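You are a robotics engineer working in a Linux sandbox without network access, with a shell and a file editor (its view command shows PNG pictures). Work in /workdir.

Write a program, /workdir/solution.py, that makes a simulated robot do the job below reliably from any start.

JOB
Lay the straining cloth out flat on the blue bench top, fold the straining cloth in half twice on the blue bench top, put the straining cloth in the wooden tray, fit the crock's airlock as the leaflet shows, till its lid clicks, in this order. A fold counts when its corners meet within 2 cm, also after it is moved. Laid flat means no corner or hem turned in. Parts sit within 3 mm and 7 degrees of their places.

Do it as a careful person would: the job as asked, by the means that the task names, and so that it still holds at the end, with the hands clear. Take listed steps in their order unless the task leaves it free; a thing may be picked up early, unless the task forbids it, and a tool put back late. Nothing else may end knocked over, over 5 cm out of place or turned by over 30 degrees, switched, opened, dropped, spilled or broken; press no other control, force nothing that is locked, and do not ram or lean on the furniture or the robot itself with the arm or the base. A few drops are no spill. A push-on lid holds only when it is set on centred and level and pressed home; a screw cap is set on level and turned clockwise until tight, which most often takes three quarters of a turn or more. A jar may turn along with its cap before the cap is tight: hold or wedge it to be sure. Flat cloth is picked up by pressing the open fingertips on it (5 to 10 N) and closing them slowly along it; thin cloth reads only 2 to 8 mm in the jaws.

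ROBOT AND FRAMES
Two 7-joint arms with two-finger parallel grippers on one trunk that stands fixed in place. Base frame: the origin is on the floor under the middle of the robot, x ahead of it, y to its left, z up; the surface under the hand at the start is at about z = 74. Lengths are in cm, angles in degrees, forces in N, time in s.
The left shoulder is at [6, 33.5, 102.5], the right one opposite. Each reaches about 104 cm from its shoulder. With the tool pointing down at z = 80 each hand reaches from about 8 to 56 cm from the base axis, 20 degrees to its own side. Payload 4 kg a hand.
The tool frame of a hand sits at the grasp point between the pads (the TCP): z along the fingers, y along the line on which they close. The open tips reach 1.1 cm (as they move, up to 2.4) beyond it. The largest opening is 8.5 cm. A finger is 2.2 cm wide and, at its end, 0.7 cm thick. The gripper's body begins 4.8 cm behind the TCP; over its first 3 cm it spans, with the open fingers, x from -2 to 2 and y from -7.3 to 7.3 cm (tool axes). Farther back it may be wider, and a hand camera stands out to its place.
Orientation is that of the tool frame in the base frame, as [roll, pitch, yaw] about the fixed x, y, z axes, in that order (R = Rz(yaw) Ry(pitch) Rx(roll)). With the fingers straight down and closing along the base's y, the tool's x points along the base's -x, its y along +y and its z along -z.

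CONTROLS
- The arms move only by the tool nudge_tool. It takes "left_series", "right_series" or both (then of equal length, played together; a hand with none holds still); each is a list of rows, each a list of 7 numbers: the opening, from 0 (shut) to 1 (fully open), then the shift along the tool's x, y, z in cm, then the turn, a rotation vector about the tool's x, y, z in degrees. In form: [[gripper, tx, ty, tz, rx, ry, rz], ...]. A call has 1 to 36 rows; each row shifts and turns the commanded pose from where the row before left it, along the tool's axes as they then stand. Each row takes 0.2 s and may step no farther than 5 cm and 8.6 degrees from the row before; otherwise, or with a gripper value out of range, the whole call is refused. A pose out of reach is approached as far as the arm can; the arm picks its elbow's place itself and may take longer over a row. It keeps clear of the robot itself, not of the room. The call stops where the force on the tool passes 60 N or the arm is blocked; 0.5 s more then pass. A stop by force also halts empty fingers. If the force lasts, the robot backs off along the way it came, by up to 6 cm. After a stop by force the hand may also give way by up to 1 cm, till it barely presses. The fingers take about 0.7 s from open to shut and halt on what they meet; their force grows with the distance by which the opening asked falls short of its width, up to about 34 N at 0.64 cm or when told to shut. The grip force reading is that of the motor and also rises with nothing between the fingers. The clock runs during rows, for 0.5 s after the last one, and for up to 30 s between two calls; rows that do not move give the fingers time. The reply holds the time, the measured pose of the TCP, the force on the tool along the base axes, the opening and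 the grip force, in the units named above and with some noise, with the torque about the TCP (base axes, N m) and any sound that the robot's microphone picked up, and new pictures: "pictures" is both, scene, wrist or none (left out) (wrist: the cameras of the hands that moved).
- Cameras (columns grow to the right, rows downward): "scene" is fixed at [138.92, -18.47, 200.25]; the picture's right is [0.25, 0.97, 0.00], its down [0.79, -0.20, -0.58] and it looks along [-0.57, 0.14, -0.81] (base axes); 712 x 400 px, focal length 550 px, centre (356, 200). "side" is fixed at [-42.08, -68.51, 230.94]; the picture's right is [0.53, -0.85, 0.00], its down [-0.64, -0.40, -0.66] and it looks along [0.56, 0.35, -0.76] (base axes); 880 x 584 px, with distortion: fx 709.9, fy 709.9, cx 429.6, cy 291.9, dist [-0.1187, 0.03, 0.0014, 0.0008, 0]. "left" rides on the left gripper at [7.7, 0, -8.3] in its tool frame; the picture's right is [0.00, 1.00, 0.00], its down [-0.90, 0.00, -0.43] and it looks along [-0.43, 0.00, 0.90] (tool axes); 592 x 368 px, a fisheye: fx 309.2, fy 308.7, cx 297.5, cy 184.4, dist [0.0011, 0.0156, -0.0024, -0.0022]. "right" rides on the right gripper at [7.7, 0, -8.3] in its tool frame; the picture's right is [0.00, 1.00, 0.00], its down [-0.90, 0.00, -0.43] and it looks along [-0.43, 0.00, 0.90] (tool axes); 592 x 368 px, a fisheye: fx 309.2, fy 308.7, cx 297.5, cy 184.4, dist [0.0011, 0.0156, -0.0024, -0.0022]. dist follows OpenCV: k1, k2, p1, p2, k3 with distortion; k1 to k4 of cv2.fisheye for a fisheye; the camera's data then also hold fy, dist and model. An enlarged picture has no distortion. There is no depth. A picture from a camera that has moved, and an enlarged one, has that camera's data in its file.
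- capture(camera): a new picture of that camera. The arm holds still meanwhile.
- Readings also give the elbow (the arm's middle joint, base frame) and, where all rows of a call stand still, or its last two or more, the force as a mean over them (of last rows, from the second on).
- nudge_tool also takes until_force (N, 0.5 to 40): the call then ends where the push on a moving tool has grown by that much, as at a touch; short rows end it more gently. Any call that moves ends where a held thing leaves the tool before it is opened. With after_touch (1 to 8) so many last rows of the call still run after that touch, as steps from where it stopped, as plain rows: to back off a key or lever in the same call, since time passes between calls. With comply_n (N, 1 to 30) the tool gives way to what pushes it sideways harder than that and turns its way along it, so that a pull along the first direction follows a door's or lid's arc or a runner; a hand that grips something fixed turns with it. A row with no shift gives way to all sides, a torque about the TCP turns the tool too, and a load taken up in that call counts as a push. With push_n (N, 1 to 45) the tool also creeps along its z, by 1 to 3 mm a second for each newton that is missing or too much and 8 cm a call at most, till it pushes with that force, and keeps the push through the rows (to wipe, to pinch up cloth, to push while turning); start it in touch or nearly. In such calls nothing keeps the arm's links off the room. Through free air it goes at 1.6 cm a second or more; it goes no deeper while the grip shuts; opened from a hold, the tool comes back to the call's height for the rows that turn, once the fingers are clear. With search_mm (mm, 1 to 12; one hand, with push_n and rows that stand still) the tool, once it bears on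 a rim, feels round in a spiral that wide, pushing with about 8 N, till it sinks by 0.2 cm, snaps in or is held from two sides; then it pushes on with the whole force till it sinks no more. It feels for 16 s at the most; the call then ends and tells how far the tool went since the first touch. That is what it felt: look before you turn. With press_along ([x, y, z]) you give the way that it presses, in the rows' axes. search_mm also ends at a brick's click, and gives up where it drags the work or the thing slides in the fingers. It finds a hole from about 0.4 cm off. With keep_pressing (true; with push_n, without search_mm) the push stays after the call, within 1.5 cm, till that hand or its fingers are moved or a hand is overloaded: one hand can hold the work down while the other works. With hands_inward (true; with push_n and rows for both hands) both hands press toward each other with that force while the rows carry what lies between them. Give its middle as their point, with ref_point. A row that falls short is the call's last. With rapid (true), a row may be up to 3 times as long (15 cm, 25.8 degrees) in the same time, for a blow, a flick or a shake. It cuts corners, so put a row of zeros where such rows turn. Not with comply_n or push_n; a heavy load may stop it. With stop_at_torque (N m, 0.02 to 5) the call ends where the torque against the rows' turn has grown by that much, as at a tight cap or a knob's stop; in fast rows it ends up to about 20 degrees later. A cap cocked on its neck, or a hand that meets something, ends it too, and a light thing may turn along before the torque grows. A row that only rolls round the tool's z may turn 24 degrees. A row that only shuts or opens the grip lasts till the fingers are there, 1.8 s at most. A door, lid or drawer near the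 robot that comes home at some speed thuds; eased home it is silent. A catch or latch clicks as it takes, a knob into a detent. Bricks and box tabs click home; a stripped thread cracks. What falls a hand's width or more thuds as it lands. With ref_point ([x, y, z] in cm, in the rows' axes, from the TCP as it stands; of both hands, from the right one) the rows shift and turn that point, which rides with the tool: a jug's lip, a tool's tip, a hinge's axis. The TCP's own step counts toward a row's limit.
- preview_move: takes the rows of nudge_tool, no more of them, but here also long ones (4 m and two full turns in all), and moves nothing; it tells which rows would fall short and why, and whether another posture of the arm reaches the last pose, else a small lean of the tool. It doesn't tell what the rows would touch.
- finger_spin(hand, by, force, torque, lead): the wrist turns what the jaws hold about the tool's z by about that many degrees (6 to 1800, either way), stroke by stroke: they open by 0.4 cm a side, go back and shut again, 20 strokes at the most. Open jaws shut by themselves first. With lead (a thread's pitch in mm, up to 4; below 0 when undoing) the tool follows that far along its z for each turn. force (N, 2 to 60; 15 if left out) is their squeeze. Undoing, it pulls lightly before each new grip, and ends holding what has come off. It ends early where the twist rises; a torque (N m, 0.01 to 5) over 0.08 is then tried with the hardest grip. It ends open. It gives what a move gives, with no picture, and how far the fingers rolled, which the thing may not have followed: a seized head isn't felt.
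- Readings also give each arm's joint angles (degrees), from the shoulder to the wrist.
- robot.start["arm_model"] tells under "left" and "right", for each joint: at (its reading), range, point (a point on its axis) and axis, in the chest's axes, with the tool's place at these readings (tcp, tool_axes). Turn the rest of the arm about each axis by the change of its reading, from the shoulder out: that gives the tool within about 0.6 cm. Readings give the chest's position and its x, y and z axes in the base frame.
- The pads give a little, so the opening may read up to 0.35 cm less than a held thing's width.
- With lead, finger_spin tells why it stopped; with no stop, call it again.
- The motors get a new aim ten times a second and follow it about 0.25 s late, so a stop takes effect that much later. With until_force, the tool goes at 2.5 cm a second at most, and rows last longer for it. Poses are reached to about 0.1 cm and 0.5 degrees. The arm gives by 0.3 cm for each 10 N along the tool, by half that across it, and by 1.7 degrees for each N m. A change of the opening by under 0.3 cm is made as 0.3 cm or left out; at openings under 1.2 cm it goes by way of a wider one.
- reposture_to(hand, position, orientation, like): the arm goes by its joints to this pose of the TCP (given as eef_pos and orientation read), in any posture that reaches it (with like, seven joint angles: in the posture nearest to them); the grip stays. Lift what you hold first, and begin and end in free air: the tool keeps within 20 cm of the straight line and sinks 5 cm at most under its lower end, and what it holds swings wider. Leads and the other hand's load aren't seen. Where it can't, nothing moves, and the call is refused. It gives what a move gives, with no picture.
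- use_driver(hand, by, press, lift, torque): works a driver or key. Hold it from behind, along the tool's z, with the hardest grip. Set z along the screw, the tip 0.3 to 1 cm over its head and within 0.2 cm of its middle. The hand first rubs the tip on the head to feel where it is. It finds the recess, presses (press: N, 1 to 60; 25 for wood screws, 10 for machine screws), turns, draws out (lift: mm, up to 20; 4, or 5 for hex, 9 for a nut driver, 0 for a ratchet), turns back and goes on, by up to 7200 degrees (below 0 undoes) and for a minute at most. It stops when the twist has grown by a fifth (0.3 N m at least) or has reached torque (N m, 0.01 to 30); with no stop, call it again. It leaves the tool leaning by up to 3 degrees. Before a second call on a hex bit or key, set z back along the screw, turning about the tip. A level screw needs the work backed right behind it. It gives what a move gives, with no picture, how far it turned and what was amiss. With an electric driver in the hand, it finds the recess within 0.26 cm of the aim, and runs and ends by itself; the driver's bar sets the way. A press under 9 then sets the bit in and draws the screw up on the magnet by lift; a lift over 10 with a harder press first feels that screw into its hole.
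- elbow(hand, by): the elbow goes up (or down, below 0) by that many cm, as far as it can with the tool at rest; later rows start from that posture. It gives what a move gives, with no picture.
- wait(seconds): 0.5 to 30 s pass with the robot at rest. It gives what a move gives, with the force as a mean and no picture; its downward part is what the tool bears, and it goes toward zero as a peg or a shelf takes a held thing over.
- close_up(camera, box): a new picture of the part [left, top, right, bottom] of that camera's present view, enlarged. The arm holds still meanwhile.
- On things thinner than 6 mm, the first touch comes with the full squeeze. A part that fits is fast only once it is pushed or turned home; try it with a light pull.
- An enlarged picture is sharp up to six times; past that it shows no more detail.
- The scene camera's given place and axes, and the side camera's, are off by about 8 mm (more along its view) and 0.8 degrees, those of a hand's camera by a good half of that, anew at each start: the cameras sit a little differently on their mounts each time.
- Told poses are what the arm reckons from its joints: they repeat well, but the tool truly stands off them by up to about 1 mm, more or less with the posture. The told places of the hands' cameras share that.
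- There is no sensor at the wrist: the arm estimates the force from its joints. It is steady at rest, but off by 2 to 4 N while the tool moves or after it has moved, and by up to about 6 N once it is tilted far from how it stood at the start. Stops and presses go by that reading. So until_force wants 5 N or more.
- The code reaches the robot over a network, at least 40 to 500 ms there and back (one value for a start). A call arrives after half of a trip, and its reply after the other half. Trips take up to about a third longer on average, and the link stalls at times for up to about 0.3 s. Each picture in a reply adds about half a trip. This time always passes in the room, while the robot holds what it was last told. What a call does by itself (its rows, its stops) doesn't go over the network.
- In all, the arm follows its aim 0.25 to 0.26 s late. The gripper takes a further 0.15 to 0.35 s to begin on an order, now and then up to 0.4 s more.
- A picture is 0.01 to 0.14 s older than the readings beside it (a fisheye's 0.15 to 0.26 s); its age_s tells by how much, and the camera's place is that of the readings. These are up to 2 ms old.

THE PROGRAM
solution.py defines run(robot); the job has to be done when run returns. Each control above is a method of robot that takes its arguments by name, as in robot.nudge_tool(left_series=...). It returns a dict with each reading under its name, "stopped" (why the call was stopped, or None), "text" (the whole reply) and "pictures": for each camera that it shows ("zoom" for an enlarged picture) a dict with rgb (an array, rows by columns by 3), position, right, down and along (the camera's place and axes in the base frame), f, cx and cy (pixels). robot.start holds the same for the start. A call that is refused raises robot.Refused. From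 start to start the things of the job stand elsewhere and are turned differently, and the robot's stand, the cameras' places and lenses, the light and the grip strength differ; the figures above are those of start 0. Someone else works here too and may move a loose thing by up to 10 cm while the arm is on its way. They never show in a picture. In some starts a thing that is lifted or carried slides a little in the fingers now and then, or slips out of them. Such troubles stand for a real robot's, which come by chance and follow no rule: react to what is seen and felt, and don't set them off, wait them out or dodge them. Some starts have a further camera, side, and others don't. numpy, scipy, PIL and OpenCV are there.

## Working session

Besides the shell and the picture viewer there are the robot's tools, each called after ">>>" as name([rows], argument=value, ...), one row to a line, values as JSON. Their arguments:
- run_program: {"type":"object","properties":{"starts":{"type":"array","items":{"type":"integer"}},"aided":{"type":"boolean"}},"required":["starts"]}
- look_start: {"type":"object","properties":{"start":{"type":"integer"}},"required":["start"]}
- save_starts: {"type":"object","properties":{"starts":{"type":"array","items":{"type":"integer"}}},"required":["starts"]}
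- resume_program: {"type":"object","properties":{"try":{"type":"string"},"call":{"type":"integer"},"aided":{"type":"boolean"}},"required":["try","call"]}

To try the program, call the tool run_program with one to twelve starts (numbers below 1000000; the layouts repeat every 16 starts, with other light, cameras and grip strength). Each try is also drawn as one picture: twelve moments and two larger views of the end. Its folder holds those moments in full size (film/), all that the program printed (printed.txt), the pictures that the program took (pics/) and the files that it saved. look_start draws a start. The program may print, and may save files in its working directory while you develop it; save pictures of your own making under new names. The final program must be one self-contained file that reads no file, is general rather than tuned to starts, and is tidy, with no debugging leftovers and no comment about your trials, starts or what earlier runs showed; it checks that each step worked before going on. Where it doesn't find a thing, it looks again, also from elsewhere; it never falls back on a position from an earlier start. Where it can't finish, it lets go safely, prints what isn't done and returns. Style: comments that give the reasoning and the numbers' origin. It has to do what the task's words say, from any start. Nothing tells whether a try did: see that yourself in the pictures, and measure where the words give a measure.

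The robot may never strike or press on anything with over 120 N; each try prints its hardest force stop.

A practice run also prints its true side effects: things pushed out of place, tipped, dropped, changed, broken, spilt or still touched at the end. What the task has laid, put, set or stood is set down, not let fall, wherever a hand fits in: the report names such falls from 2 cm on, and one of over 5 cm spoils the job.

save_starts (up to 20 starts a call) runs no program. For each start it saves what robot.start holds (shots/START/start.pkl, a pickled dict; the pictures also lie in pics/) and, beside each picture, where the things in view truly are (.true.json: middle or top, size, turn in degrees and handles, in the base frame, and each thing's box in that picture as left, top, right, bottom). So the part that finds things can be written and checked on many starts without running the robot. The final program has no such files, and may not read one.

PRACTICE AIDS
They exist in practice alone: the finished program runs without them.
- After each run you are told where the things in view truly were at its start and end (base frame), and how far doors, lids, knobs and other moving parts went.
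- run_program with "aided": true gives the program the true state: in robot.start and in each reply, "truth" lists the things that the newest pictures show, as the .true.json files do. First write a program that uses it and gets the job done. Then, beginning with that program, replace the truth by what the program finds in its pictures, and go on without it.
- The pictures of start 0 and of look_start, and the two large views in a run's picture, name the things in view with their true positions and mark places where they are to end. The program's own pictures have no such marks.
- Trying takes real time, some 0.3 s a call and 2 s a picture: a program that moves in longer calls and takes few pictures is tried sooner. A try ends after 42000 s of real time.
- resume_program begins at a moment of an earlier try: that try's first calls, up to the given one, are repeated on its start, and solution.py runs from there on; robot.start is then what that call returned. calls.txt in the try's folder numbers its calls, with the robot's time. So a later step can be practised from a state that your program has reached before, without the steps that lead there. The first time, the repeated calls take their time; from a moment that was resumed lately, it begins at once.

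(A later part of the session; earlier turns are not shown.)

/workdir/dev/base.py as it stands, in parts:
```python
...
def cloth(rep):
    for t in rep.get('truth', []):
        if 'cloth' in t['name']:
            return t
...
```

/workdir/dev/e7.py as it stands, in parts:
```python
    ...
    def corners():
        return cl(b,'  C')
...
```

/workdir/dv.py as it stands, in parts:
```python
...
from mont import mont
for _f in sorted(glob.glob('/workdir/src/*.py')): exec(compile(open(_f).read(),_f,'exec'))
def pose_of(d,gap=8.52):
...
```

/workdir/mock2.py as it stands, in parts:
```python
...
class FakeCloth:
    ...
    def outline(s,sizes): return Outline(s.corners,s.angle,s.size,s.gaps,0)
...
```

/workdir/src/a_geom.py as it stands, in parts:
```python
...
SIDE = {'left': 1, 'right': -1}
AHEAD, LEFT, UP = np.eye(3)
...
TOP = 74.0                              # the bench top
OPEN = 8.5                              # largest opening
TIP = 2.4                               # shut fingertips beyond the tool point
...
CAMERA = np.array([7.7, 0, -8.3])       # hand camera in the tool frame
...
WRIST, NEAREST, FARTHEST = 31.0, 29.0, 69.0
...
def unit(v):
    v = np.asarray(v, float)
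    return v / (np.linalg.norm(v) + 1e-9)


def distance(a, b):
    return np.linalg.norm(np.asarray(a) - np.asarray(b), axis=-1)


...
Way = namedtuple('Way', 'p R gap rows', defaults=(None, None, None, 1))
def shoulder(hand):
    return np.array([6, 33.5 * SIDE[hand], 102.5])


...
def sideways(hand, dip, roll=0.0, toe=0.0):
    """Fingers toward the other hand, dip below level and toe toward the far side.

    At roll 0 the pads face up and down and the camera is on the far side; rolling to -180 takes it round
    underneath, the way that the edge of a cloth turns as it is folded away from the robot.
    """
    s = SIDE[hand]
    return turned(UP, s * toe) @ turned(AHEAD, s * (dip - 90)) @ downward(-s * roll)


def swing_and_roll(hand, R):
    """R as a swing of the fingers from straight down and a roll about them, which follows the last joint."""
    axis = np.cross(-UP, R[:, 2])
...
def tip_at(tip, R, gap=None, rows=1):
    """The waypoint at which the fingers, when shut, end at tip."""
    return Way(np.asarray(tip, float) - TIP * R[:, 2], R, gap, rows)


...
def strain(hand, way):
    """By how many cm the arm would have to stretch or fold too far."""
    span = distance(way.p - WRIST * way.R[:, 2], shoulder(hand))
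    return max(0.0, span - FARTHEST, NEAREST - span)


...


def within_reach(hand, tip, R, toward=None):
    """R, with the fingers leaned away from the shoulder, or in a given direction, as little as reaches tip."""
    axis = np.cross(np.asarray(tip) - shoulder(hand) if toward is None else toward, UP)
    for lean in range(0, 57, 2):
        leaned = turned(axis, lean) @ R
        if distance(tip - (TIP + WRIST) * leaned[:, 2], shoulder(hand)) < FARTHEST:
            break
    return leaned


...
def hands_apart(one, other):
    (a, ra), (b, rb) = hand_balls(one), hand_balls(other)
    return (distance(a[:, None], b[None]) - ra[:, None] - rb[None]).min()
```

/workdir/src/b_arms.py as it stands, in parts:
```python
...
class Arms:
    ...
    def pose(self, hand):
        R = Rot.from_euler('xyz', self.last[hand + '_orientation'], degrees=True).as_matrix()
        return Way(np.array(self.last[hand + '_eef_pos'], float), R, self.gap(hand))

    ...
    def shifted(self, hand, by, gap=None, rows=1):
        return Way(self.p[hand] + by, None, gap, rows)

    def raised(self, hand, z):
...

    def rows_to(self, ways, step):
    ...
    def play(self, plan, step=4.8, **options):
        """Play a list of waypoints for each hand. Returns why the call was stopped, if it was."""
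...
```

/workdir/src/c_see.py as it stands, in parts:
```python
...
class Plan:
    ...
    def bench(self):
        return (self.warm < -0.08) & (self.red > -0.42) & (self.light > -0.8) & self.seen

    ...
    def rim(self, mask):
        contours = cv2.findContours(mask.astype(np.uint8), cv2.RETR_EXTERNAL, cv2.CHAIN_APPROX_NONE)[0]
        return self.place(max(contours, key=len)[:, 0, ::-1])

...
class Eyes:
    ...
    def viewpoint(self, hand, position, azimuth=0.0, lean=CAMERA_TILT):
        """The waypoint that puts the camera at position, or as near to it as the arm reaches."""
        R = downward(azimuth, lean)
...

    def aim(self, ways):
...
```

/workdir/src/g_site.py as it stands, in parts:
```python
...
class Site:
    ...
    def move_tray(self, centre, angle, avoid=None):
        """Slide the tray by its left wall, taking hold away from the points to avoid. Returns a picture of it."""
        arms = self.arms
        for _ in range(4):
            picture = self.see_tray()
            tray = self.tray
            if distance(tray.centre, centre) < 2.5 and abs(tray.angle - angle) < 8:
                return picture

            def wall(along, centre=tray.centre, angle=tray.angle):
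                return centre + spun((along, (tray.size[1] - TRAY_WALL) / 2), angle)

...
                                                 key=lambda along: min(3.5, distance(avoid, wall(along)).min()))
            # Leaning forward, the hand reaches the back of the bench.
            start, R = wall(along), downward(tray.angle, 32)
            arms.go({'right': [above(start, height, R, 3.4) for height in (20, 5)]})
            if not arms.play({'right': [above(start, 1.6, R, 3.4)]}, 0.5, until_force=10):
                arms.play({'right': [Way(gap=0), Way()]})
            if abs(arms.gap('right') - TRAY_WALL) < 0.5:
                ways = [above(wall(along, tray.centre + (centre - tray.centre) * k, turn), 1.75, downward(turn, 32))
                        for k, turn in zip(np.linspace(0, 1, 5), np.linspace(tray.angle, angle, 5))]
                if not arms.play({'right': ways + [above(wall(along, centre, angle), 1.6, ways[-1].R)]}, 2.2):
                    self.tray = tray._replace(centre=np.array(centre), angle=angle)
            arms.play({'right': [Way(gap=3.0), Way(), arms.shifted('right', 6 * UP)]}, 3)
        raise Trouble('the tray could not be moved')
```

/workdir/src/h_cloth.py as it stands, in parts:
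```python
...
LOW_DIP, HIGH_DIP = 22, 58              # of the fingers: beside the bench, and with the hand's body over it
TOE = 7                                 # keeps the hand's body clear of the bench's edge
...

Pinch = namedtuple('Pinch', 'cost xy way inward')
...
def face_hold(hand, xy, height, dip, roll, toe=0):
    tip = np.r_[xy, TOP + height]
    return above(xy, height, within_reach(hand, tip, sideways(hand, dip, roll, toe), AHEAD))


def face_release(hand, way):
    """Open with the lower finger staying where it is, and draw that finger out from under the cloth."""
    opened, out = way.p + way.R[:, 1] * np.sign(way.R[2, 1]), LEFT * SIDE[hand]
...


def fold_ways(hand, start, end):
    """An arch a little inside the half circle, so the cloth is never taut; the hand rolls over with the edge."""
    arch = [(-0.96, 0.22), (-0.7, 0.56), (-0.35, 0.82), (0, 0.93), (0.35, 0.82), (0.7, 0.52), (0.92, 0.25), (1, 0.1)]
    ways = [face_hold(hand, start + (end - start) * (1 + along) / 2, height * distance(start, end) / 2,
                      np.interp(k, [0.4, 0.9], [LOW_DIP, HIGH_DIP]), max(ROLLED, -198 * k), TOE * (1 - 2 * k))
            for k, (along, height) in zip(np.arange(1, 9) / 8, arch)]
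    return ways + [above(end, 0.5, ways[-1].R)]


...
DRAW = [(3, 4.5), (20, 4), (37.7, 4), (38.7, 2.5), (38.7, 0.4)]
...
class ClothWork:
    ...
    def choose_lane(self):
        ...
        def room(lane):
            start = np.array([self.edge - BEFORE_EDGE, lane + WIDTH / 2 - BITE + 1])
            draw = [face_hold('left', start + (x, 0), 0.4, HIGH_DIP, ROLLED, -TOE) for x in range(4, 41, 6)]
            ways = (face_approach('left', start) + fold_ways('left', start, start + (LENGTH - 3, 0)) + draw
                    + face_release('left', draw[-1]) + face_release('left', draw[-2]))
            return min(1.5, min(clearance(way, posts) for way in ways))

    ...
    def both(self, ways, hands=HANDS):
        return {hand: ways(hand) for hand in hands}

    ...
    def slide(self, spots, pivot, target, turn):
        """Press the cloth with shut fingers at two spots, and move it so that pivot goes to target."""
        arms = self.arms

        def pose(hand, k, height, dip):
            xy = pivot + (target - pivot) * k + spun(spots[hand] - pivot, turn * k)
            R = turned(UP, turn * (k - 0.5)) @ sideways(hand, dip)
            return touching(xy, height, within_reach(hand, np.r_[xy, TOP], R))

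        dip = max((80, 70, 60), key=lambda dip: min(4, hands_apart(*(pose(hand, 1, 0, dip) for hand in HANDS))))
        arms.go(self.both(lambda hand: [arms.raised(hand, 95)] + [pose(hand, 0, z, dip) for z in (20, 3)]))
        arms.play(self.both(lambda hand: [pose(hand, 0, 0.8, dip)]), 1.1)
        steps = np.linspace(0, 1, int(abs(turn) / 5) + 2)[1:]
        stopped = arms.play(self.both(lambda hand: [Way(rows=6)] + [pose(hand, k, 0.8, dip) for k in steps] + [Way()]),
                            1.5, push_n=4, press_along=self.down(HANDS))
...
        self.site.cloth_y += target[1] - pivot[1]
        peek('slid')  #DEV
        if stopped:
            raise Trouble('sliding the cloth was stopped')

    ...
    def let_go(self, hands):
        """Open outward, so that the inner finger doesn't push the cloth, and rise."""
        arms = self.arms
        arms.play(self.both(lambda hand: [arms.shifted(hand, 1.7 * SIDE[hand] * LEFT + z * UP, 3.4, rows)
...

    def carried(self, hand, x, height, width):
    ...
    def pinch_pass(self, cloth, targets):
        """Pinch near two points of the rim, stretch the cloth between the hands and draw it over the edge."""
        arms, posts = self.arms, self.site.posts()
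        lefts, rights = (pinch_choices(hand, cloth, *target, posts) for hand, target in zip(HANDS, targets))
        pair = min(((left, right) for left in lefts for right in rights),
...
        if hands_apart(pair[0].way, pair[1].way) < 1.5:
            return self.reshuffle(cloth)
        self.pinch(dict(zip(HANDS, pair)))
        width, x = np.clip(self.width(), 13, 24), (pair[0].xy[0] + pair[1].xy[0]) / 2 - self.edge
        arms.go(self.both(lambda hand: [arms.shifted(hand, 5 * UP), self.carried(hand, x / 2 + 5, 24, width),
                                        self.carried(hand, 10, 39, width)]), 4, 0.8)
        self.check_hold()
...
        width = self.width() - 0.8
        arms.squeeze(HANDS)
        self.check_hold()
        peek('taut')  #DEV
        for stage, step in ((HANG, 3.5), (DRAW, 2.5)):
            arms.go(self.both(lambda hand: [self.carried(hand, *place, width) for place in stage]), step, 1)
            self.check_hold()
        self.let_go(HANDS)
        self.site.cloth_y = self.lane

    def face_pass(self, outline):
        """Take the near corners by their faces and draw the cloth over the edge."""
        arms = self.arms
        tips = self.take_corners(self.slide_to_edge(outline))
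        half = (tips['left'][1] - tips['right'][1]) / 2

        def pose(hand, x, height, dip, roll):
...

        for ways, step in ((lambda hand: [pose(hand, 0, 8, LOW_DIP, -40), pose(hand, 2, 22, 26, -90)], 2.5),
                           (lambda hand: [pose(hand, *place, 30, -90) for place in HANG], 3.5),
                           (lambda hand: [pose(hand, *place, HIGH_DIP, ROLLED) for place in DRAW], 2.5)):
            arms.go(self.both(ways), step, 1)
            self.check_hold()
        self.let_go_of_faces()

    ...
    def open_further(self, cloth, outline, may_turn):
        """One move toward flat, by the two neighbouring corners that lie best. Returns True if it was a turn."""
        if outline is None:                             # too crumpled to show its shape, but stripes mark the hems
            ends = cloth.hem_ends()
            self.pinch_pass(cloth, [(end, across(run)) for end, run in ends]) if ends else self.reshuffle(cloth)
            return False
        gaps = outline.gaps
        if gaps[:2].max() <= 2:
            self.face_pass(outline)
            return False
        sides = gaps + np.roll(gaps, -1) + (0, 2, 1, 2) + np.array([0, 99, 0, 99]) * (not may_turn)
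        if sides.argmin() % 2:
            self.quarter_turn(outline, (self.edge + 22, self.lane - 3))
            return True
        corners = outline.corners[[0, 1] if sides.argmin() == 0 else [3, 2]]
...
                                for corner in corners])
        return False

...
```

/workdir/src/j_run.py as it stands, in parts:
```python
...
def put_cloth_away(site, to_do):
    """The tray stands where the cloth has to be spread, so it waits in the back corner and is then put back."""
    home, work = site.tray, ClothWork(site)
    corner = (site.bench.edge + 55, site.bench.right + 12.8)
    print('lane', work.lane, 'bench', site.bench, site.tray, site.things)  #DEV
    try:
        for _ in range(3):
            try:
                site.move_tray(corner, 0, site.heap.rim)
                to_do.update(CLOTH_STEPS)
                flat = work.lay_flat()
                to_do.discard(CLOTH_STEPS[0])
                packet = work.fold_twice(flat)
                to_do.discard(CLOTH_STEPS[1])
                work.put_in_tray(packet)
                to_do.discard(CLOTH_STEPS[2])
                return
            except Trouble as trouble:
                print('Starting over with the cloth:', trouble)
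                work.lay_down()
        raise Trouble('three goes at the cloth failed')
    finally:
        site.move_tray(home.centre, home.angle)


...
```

```bash
cd /workdir; python3 - <<'EOF'
def sub(f,a,b,n=1):
    f='/workdir/src/'+f; s=open(f).read(); assert s.count(a)==n,(f,a,s.count(a)); open(f,'w').write(s.replace(a,b))
sub('a_geom.py','''def within_reach(''','''def drawn_in(hand, way):
    """The waypoint, moved level toward the shoulder as far as the arm needs."""
    inward = unit((shoulder(hand) - way.p + WRIST * way.R[:, 2]) * (1, 1, 0))
    return min((way._replace(p=way.p + inward * k) for k in range(25)), key=lambda each: strain(hand, each))


def within_reach(''')
sub('c_see.py','''        p = np.asarray(position, float) - R @ CAMERA
        inward = unit((shoulder(hand) - p + WRIST * R[:, 2]) * (1, 1, 0))
        return min((Way(p + inward * k, R, OPEN) for k in range(25)), key=lambda way: strain(hand, way))
''','''        return drawn_in(hand, Way(np.asarray(position, float) - R @ CAMERA, R, OPEN))
''')
sub('b_arms.py','''        return self.shifted(hand, UP * max(0.0, z - self.p[hand][2]))
''','''        return drawn_in(hand, Way(self.p[hand] + UP * max(0.0, z - self.p[hand][2]), self.R[hand]))
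''')
sub('h_cloth.py','''    s, R = SIDE[hand], sideways(hand, LOW_DIP, 0, TOE)
    return [tip_at((58, y + 14 * s, 99), sideways(hand, 60), 6.5),
            tip_at((55, y + 4 * s, 96), sideways(hand, 27), 6.5),
            tip_at((max(48, x + 6), y + 4 * s, 93), R, 6.5),
            tip_at((x - 1, y + 3 * s, TOP + 8), R, 6.5),
            tip_at((x - 1, y + 3 * s, TOP - 0.4), R, 6.5)]
''','''    s = SIDE[hand]
    return [tip_at(tip, sideways(hand, dip, 0, toe), 6.5) for tip, dip, toe in (
        ((58, y + 14 * s, 99), 60, 0), ((55, y + 4 * s, 96), 27, 0), ((max(46, x + 6), y + 4 * s, 93), LOW_DIP, 0),
        ((x - 1.3, y + 3 * s, TOP + 8), LOW_DIP, -4), ((x - 1.3, y + 3 * s, TOP + 3), LOW_DIP, 2),
        ((x - 1, y + 3 * s, TOP - 0.4), LOW_DIP, TOE))]
''')
sub('h_cloth.py','''    return [Way(opened + out * aside + UP * up, way.R, 2.0, rows)
            for aside, up, rows in ((0, 0, 3), (0, 0, 2), (2.8, 0.4, 4), (3.5, 3, 1), (3.5, 12, 1))]
''','''    ways = [Way(opened + out * aside + UP * up, way.R, 2.0, rows)
            for aside, up, rows in ((0, 0, 3), (0, 0, 2), (2.5, 0.9, 4), (3.2, 4, 1))]
    tip = ways[-1].p + TIP * way.R[:, 2] + 10 * UP
    return ways + [drawn_in(hand, tip_at(tip, within_reach(hand, tip, way.R), 2.0))]
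''')
sub('h_cloth.py','-180 * min(1, 1.1 * k), TOE','max(ROLLED, -198 * k), TOE')
sub('h_cloth.py','HIGH_DIP, -170)','HIGH_DIP, ROLLED, -TOE)',1) if False else None
sub('h_cloth.py',"face_hold('left', start + (x, 0), 0.4, HIGH_DIP, -170) for x in (4, 12, 20, 28, 34, 40)]","face_hold('left', start + (x, 0), 0.4, HIGH_DIP, ROLLED, -TOE) for x in range(4, 41, 6)]")
sub('h_cloth.py','''TOE = 7                                 # keeps the hand's body clear of the bench's edge
''','''TOE = 7                                 # keeps the hand's body clear of the bench's edge
ROLLED = -162                           # the held edge turned over, as far as the last joint allows
''')
sub('h_cloth.py','''            return face_hold(hand, np.array([self.edge + x, self.lane + half * SIDE[hand]]), height, dip, roll)
''','''            y = np.interp(height, [22, 39], [self.lane, max(self.lane, -20)])   # high up, the right wrist needs that
            return face_hold(hand, np.array([self.edge + x, y + half * SIDE[hand]]), height, dip, roll, -TOE)
''')
sub('h_cloth.py','[pose(hand, *place, HIGH_DIP, -170) for place in DRAW]','[pose(hand, *place, HIGH_DIP, ROLLED) for place in DRAW]')
sub('h_cloth.py','''        arms.play(self.both(lambda hand: [arms.shifted(hand, 1.7 * SIDE[hand] * LEFT + z * UP, 3.4, rows)
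                                          for z, rows in ((0, 3), (0, 1), (2, 2), (12, 1))], hands))
''','''        arms.play(self.both(lambda hand: [arms.shifted(hand, 1.7 * SIDE[hand] * LEFT + z * UP, 3.4, rows)
                                          for z, rows in ((0, 3), (0, 1), (2, 2), (6, 1))], hands))
''')
sub('h_cloth.py','''        arms.play(self.both(lambda hand: [arms.shifted(hand, UP * z) for z in (1, 10)]))''','''        arms.play(self.both(lambda hand: [arms.shifted(hand, UP * z) for z in (1, 5)]))''')
sub('h_cloth.py','''        pair = min(((left, right) for left in lefts for right in rights),
                   key=lambda pair: pair[0].cost + pair[1].cost + 2 * max(0, 4 - hands_apart(pair[0].way, pair[1].way)))
''','''        pair = min(((left, right) for left in lefts for right in rights),
                   key=lambda two: two[0].cost + two[1].cost + 2 * max(0, 4 - hands_apart(two[0].way, two[1].way)))
''')
sub('h_cloth.py','''        arms.play(self.both(lambda hand: [arms.shifted(hand, SIDE[hand] * LEFT * (33 - width) / 2)]), 0.5, until_force=6)
''','''        apart = LEFT * (33 - width) / 2
        arms.play(self.both(lambda hand: [arms.shifted(hand, SIDE[hand] * apart)]), 0.5, until_force=6)
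''')
sub('h_cloth.py','''        self.pinch_pass(cloth, [(cloth.rim[distance(cloth.rim, corner).argmin()], unit(corner - outline.corners.mean(0)))
''','''        self.pinch_pass(cloth, [(cloth.rim[distance(cloth.rim, corner).argmin()], unit(corner - cloth.centre))
''')
sub('g_site.py','''            along = -3 if avoid is None else max((-3, -6, 0, -9, 3),
                                                 key=lambda along: min(3.5, distance(avoid, wall(along)).min()))
''','''            along = -6 if avoid is None else max((-6, -9, -3, 0),
                                                 key=lambda along: min(3.5, distance(avoid, wall(along)).min()))
''')
sub('j_run.py','site.bench.edge + 52','site.bench.edge + 55')
EOF
./mk.sh dev; time OMP_NUM_THREADS=1 ./r.sh mock2.py 1 2>&1 | tail -50 | sed 's/insert.left.things=1.[12] seat_home.left.things=0.[57] push.left.things=1.0//' | cut -c1-900
```

```text
1749 solution.py
multiprocessing.pool.RemoteTraceback: 
"""
Traceback (most recent call last):
  File "/workdir/mock2.py", line 102, in one
    M=trial(*a); return dict(M.times)
  File "/workdir/mock2.py", line 95, in trial
    run(M)
    ~~~^^^
  File "/workdir/src/j_run.py", line 37, in run
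    put_cloth_away(site, to_do)
    ~~~~~~~~~~~~~~^^^^^^^^^^^^^
  File "/workdir/src/j_run.py", line 13, in put_cloth_away
    flat = work.lay_flat()
  File "/workdir/src/h_cloth.py", line 352, in lay_flat
    turned_last = self.open_further(cloth, outline, not turned_last)
  File "/workdir/src/h_cloth.py", line 324, in open_further
    self.face_pass(outline)
    ~~~~~~~~~~~~~~^^^^^^^^^
  File "/workdir/src/h_cloth.py", line 301, in face_pass
    arms.go(self.both(ways), step, 1)
    ~~~~~~~^^^^^^^^^^^^^^^^^^^^^^^^^^
  File "/workdir/src/b_arms.py", line 90, in go
    stopped = self.play(plan, step)
  File "/workdir/src/b_arms.py", line 75, in play
    self.last = self.robot.nudge_tool(**series, **options)
                ~~~~~~~~~~~~~~~~~~~~~^^^^^^^^^^^^^^^^^^^^^
  File "/workdir/mock2.py", line 29, in nudge_tool
    r=k[h+'_series'][j]; assert 0<=r[0]<=1 and np.linalg.norm(r[1:4])<=5 and np.linalg.norm(r[4:])<=8.6,r
                                ^^^^^^^^^^^^^^^^^^^^^^^^^^^^^^^^^^^^^^^^^^^^^^^^^^^^^^^^^^^^^^^^^^^^^^^
AssertionError: [0.0, 0.5352935331704352, 1.9731352016339359, -1.0910972793356344, 0.6598737812002995, -3.1863145868464016, -8.667287077610542]
"""

The above exception was the direct cause of the following exception:

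Traceback (most recent call last):
  File "/workdir/mock2.py", line 103, in <module>
    with Pool(os.cpu_count()) as p: r=p.map(one,[(i,int(sys.argv[1])) for i in (map(int,sys.argv[2:]) if sys.argv[2:] else range(15))])
                                      ~~~~~^^^^^^^^^^^^^^^^^^^^^^^^^^^^^^^^^^^^^^^^^^^^^^^^^^^^^^^^^^^^^^^^^^^^^^^^^^^^^^^^^^^^^^^^^^^^
AssertionError: [0.0, 0.5352935331704352, 1.9731352016339359, -1.0910972793356344, 0.6598737812002995, -3.1863145868464016, -8.667287077610542]
real	0m16.528s
user	0m31.811s
sys	0m0.134s
```

```bash
cd /workdir; ls; wc -l src/*.py dev/*.py; cat mk.sh; cat r.sh
```

```text
__pycache__
chk.py
dev
dv.py
kin.py
log.txt
mk.sh
mock.py
mock2.py
mont.py
pics
r.sh
runs
shots
show.py
solution.py
src
start0
sum7.py
t1.py
t2.py
t3.py
v
   189 src/a_geom.py
   140 src/b_arms.py
   185 src/c_see.py
   142 src/d_find.py
    44 src/e_circle.py
   109 src/f_cloth_see.py
   139 src/g_site.py
   432 src/h_cloth.py
   256 src/i_airlock.py
    46 src/j_run.py
   109 dev/air.py
   134 dev/base.py
    37 dev/cal.py
    23 dev/e1.py
    35 dev/e2.py
    14 dev/e3.py
    27 dev/e4.py
   110 dev/e5.py
    24 dev/e6.py
    33 dev/e7.py
   139 dev/e8.py
   119 dev/e9.py
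    43 dev/face.py
   114 dev/lib2.py
   127 dev/lib3.py
     7 dev/main.py
    21 dev/sheet.py
    67 dev/wrap.py
    21 dev/x0.py
    13 dev/x1.py
    16 dev/x2.py
  2915 total
#!/bin/bash
# mk.sh dev [extra.py] | final
cd /workdir
if [ "$1" = final ]; then cat src/*.py | grep -v '#DEV$' > solution.py; else cat src/*.py dev/wrap.py $2 > solution.py; fi
python3 -m py_compile solution.py && wc -l solution.py; awk 'length>120{print FILENAME": "FNR}' src/*.py
#!/bin/bash
cd /workdir; PYTHONPATH=/workdir:$PYTHONPATH python3 "$@"
```

```bash
cd /workdir; cat src/a_geom.py src/b_arms.py
```

```text
"""Lay the straining cloth flat, fold it twice, put it in the tray, then fit the crock's airlock.

Everything is found with the two hand cameras. Lengths are in cm, angles in degrees, forces in N, all in the
base frame. "Near" and "far" are as the robot sees them.
"""
import math
from collections import namedtuple

import cv2
import numpy as np
from scipy import ndimage as ndi
from scipy.cluster.hierarchy import fcluster, linkage
from scipy.optimize import least_squares, minimize
from scipy.spatial.transform import Rotation as Rot

HANDS = ('left', 'right')
SIDE = {'left': 1, 'right': -1}
AHEAD, LEFT, UP = np.eye(3)

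# From the robot's description.
TOP = 74.0                              # the bench top
OPEN = 8.5                              # largest opening
TIP = 2.4                               # shut fingertips beyond the tool point
FINGER_HALF, FINGER_THICK = 1.1, 0.7
CAMERA = np.array([7.7, 0, -8.3])       # hand camera in the tool frame
CAMERA_TILT = 25.5                      # its axis against the fingers
# From the arm model: the wrist lies 31 cm behind the tool point, and the elbow's range keeps it between 24 and
# 73.5 cm from the shoulder. A few cm are kept in hand at either end.
WRIST, NEAREST, FARTHEST = 31.0, 29.0, 69.0


class Trouble(Exception):
    """A step did not do what it should."""


# ------------------------------------------------------------------------------------------------ geometry

def unit(v):
    v = np.asarray(v, float)
    return v / (np.linalg.norm(v) + 1e-9)


def distance(a, b):
    return np.linalg.norm(np.asarray(a) - np.asarray(b), axis=-1)


def heading(angle):
    return np.array([math.cos(math.radians(angle)), math.sin(math.radians(angle))])


def angle_of(v):
    return math.degrees(math.atan2(v[1], v[0]))


def wrap(angle, period=360):
    return (angle + period / 2) % period - period / 2


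def across(v):
    """v turned a quarter to the left."""
    return np.array([-v[1], v[0]])


def turned(axis, angle):
    return Rot.from_rotvec(unit(axis) * angle, degrees=True).as_matrix()


def spun(points, angle):
    return np.asarray(points) @ turned(UP, angle)[:2, :2].T


def angle_between(R0, R1):
    return math.degrees(Rot.from_matrix(R0.T @ R1).magnitude())


def grid(reach, step):
    """Offsets that fill a square."""
    line = np.arange(-reach, reach + step / 2, step)
    return np.stack(np.meshgrid(line, line), -1).reshape(-1, 2)


# ---------------------------------------------------------------------------------------------- hand poses

# A waypoint: tool point, tool axes, opening and least number of rows. None keeps what there is.
Way = namedtuple('Way', 'p R gap rows', defaults=(None, None, None, 1))


def shoulder(hand):
    return np.array([6, 33.5 * SIDE[hand], 102.5])


def downward(azimuth=0.0, lean=0.0):
    """Fingers down, the camera toward the azimuth, and the fingers leaning that way too."""
    return turned(UP, azimuth) @ turned(LEFT, -lean) @ np.diag([1.0, -1, -1])


def sideways(hand, dip, roll=0.0, toe=0.0):
    """Fingers toward the other hand, dip below level and toe toward the far side.

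    At roll 0 the pads face up and down and the camera is on the far side; rolling to -180 takes it round
    underneath, the way that the edge of a cloth turns as it is folded away from the robot.
    """
    s = SIDE[hand]
    return turned(UP, s * toe) @ turned(AHEAD, s * (dip - 90)) @ downward(-s * roll)


def swing_and_roll(hand, R):
    """R as a swing of the fingers from straight down and a roll about them, which follows the last joint."""
    axis = np.cross(-UP, R[:, 2])
    swing = unit(axis) * math.degrees(math.atan2(np.linalg.norm(axis), -R[2, 2]))
    azimuth = angle_of(Rot.from_rotvec(-swing, degrees=True).apply(R[:, 0]))
    return np.r_[swing, wrap(-SIDE[hand] * azimuth + 22) - 22]


def from_swing_and_roll(hand, turn):
    return Rot.from_rotvec(turn[:3], degrees=True).as_matrix() @ downward(-SIDE[hand] * turn[3])


def tip_length(gap):
    """The fingers move on a linkage: 2.4 cm beyond the tool point when shut, 1.1 when open."""
    return np.interp(gap, [0, 2.6, 4.24, 6.45, OPEN], [TIP, 2.38, 2.22, 1.79, 1.09])


def tip_at(tip, R, gap=None, rows=1):
    """The waypoint at which the fingers, when shut, end at tip."""
    return Way(np.asarray(tip, float) - TIP * R[:, 2], R, gap, rows)


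def above(xy, height, R, gap=0.0):
    """The waypoint with the middle of the fingertips over xy and their lowest edge so high over the bench."""
    lowest = FINGER_HALF * abs(R[2, 0]) + (gap / 2 + FINGER_THICK) * abs(R[2, 1])
    return Way(np.r_[xy, TOP + height + lowest] - tip_length(gap) * R[:, 2], R, gap)


def touching(xy, height, R, gap=0.0):
    """As above, but with that end of leaning fingertips over xy which touches first."""
    return above(xy + R[:2, 0] * FINGER_HALF * np.clip(R[2, 0] / 0.1, -1, 1), height, R, gap)


def strain(hand, way):
    """By how many cm the arm would have to stretch or fold too far."""
    span = distance(way.p - WRIST * way.R[:, 2], shoulder(hand))
    return max(0.0, span - FARTHEST, NEAREST - span)


def drawn_in(hand, way):
    """The waypoint, moved level toward the shoulder as far as the arm needs."""
    inward = unit((shoulder(hand) - way.p + WRIST * way.R[:, 2]) * (1, 1, 0))
    return min((way._replace(p=way.p + inward * k) for k in range(25)), key=lambda each: strain(hand, each))


def within_reach(hand, tip, R, toward=None):
    """R, with the fingers leaned away from the shoulder, or in a given direction, as little as reaches tip."""
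    axis = np.cross(np.asarray(tip) - shoulder(hand) if toward is None else toward, UP)
    for lean in range(0, 57, 2):
        leaned = turned(axis, lean) @ R
        if distance(tip - (TIP + WRIST) * leaned[:, 2], shoulder(hand)) < FARTHEST:
            break
    return leaned


def hand_balls(way):
    """Centres and radii of balls that cover fingers, linkage, body, wrist and cameras."""
    gap = way.gap or 0.0
    tip = tip_length(gap)
    finger = [(gap / 2 + 0.3, tip - 0.8, 1.1), (gap / 2 + 0.6, tip - 2.5, 1.3), (gap / 2 + 1.3, tip - 4.5, 1.7),
              (3.6 + gap * 0.2, -5.0, 2.0), (3.6 + gap * 0.2, -7.0, 2.1)]
    balls = np.array([(0, s * y, z, r) for s in (1, -1) for y, z, r in finger]
                     + [(0, 0, -9, 4.0), (0, 0, -13, 4.5), (0, 0, -18, 4.7), (0, 0, -24, 4.7), (0, 0, -30, 5.0),
                        (8.2, 0, -9.0, 2.6), (5.5, 2.5, -15.5, 2.6), (5.5, -2.5, -15.5, 2.6)])
    return way.p + balls[:, :3] @ way.R.T, balls[:, 3]


def clearance(way, posts):
    """Least gap between a hand and upright cylinders (x, y, radius, top)."""
    centres, radii = hand_balls(way)
    least = 99.0
    for x, y, radius, top in posts:
        beside, over = distance(centres[:, :2], (x, y)) - radius, centres[:, 2] - top
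        gaps = np.where((beside > 0) & (over > 0), np.hypot(beside, over), np.maximum(beside, over))
        least = min(least, (gaps - radii).min())
    return least


def hands_apart(one, other):
    (a, ra), (b, rb) = hand_balls(one), hand_balls(other)
    return (distance(a[:, None], b[None]) - ra[:, None] - rb[None]).min()


# -------------------------------------------------------------------------------------------------- motion

class Arms:
    """Turns waypoints in the base frame into the rows of nudge_tool, and keeps track of what was commanded."""

    # Above the crock and out of the other hand's way, with the upper arm leaning forward: where it stands
    # upright, the shoulder's joints line up and swing.
    REST = {hand: Way(np.array([49.0, 31 * SIDE[hand], 102]), downward(), OPEN) for hand in HANDS}

    def __init__(self, robot):
        self.robot, self.last = robot, robot.start
        self.opening = {hand: min(OPEN, self.gap(hand)) for hand in HANDS}
        self.p, self.R, self.turn = {}, {}, {}
        for hand in HANDS:
            self.aim_from(hand, *self.pose(hand)[:2], roll=self.joints(hand)[6])

    def pose(self, hand):
        R = Rot.from_euler('xyz', self.last[hand + '_orientation'], degrees=True).as_matrix()
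        return Way(np.array(self.last[hand + '_eef_pos'], float), R, self.gap(hand))

    def joints(self, hand):
        return np.array(self.last[hand + '_joint angles'], float)

    def gap(self, hand):
        return self.last[hand + '_finger_gap']

    def tip(self, hand):
        return self.p[hand] + TIP * self.R[hand][:, 2]

    def aim_from(self, hand, p, R, roll=None):
        """Take p and R as the commanded pose, with the roll that is nearest to the one so far."""
        turn = swing_and_roll(hand, R)
        roll = self.turn[hand][3] if roll is None else roll
        turn[3] = roll + wrap(turn[3] - roll)
        self.p[hand], self.R[hand], self.turn[hand] = p, R, turn

    def shifted(self, hand, by, gap=None, rows=1):
        return Way(self.p[hand] + by, None, gap, rows)

    def raised(self, hand, z):
        return drawn_in(hand, Way(self.p[hand] + UP * max(0.0, z - self.p[hand][2]), self.R[hand]))

    def rows_to(self, ways, step):
        """Rows that take each hand straight to its waypoint, all hands arriving together."""
        ends, count = {}, 1
        for hand, way in ways.items():
            p = self.p[hand] if way.p is None else way.p
            turn = self.turn[hand] if way.R is None else swing_and_roll(hand, way.R)
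            angle = distance(turn, self.turn[hand])     # never less than the true angle; a row may turn 8.6
            count = max(count, way.rows, math.ceil(distance(p, self.p[hand]) / step), math.ceil(angle / 8.3))
            ends[hand] = (self.p[hand], p, self.turn[hand], turn)
        rows = {hand: [] for hand in ways}
        for hand, (p0, p1, turn0, turn1) in ends.items():
            if ways[hand].gap is not None:
                self.opening[hand] = float(np.clip(ways[hand].gap, 0, OPEN))
            for k in np.arange(1, count + 1) / count:
                R = from_swing_and_roll(hand, turn0 + (turn1 - turn0) * k)
                rotation = Rot.from_matrix(self.R[hand].T @ R).as_rotvec(degrees=True)
                row = np.r_[self.opening[hand] / OPEN, self.R[hand].T @ (p1 - p0) / count, rotation]
                rows[hand].append(row.tolist())
                self.R[hand] = R
            self.p[hand], self.turn[hand] = p1, turn1
        return rows

    def play(self, plan, step=4.8, **options):
        """Play a list of waypoints for each hand. Returns why the call was stopped, if it was."""
        rows = {hand: [] for hand in plan}
        for ways in zip(*plan.values()):
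            for hand, more in self.rows_to(dict(zip(plan, ways)), step).items():
                rows[hand] += more
        count = len(next(iter(rows.values())))
        size = math.ceil(count / math.ceil(count / 36))
        for first in range(0, count, size):
            series = {hand + '_series': rows[hand][first:first + size] for hand in plan}
            self.last = self.robot.nudge_tool(**series, **options)
            if self.last['stopped']:
                break
        if self.last['stopped'] or 'push_n' in options:
            for hand in plan:
                p, R = self.pose(hand)[:2]
                # Along the tool the arm gives 0.3 cm for 10 N, and the pads a little more.
                give = 0.04 * (R[:, 2] @ self.last[hand + '_contact_force']) if 'push_n' in options else 0.0
                steady = angle_between(R, self.R[hand]) < 3
                self.aim_from(hand, p - give * R[:, 2], self.R[hand] if steady else R,
                              roll=None if steady else self.joints(hand)[6] - 40)
        return self.last['stopped']

    def go(self, plan, step=4.8, within=0.6):
        """A move through free air, checked against the readings and corrected."""
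        stopped = self.play(plan, step)
        aims = {hand: Way(self.p[hand], self.R[hand]) for hand in plan}
        for attempt in range(4):
            if stopped:
                raise Trouble('a move was stopped: ' + stopped[:80])
            errors = {hand: max(distance(self.pose(hand).p, aim.p),
                                angle_between(self.pose(hand).R, aim.R) * within / 1.5)
                      for hand, aim in aims.items()}
            off = [hand for hand in plan if errors[hand] > within]
            if not off:
                return
            if attempt == 3:
                break
            if attempt:                                 # the first time, the arm may just be late
                for hand in off:
                    self.aim_from(hand, *self.pose(hand)[:2])
            stopped = self.play({hand: [aims[hand]] for hand in off}, min(step, 3))
        for hand in off:
            self.aim_from(hand, *self.pose(hand)[:2])
        if max(errors.values()) > 1.5:
            raise Trouble('the %s hand did not get where it should' % off[0])

    def straighten(self, hand):
        """If shoulder or wrist have wandered into another posture, go back to elbow up and wrist bent down."""
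        q = self.joints(hand)
        if q[1] > 0 and q[5] > 0 and abs(q[2]) < 50 and abs(q[4]) < 80:
            return
        rest = self.REST[hand]
        orientation = Rot.from_matrix(rest.R).as_euler('xyz', degrees=True)
        try:
            self.last = self.robot.reposture_to(hand=hand, position=rest.p.tolist(), orientation=orientation.tolist(),
                                                like=[0, 20, 0, 85, 0, 75, 0])
        except self.robot.Refused:
            return
        self.aim_from(hand, *self.pose(hand)[:2], roll=0)

    def rest(self, hands=HANDS):
        self.play({hand: [self.raised(hand, 98), self.REST[hand]] for hand in hands})
        for hand in hands:
            self.straighten(hand)
        self.go({hand: [self.REST[hand]] for hand in hands})

    def squeeze(self, hands):
        """On thin cloth the fingers often halt with a weak grip; easing them and shutting again gives the full one."""
        for _ in range(3):
            weak = [hand for hand in hands if self.last[hand + '_gripper_force'] < 18]
            if weak:
                self.play({hand: [Way(gap=max(0.33, self.gap(hand) + 0.08), rows=3), Way(gap=0, rows=3)]
                           for hand in weak})
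```

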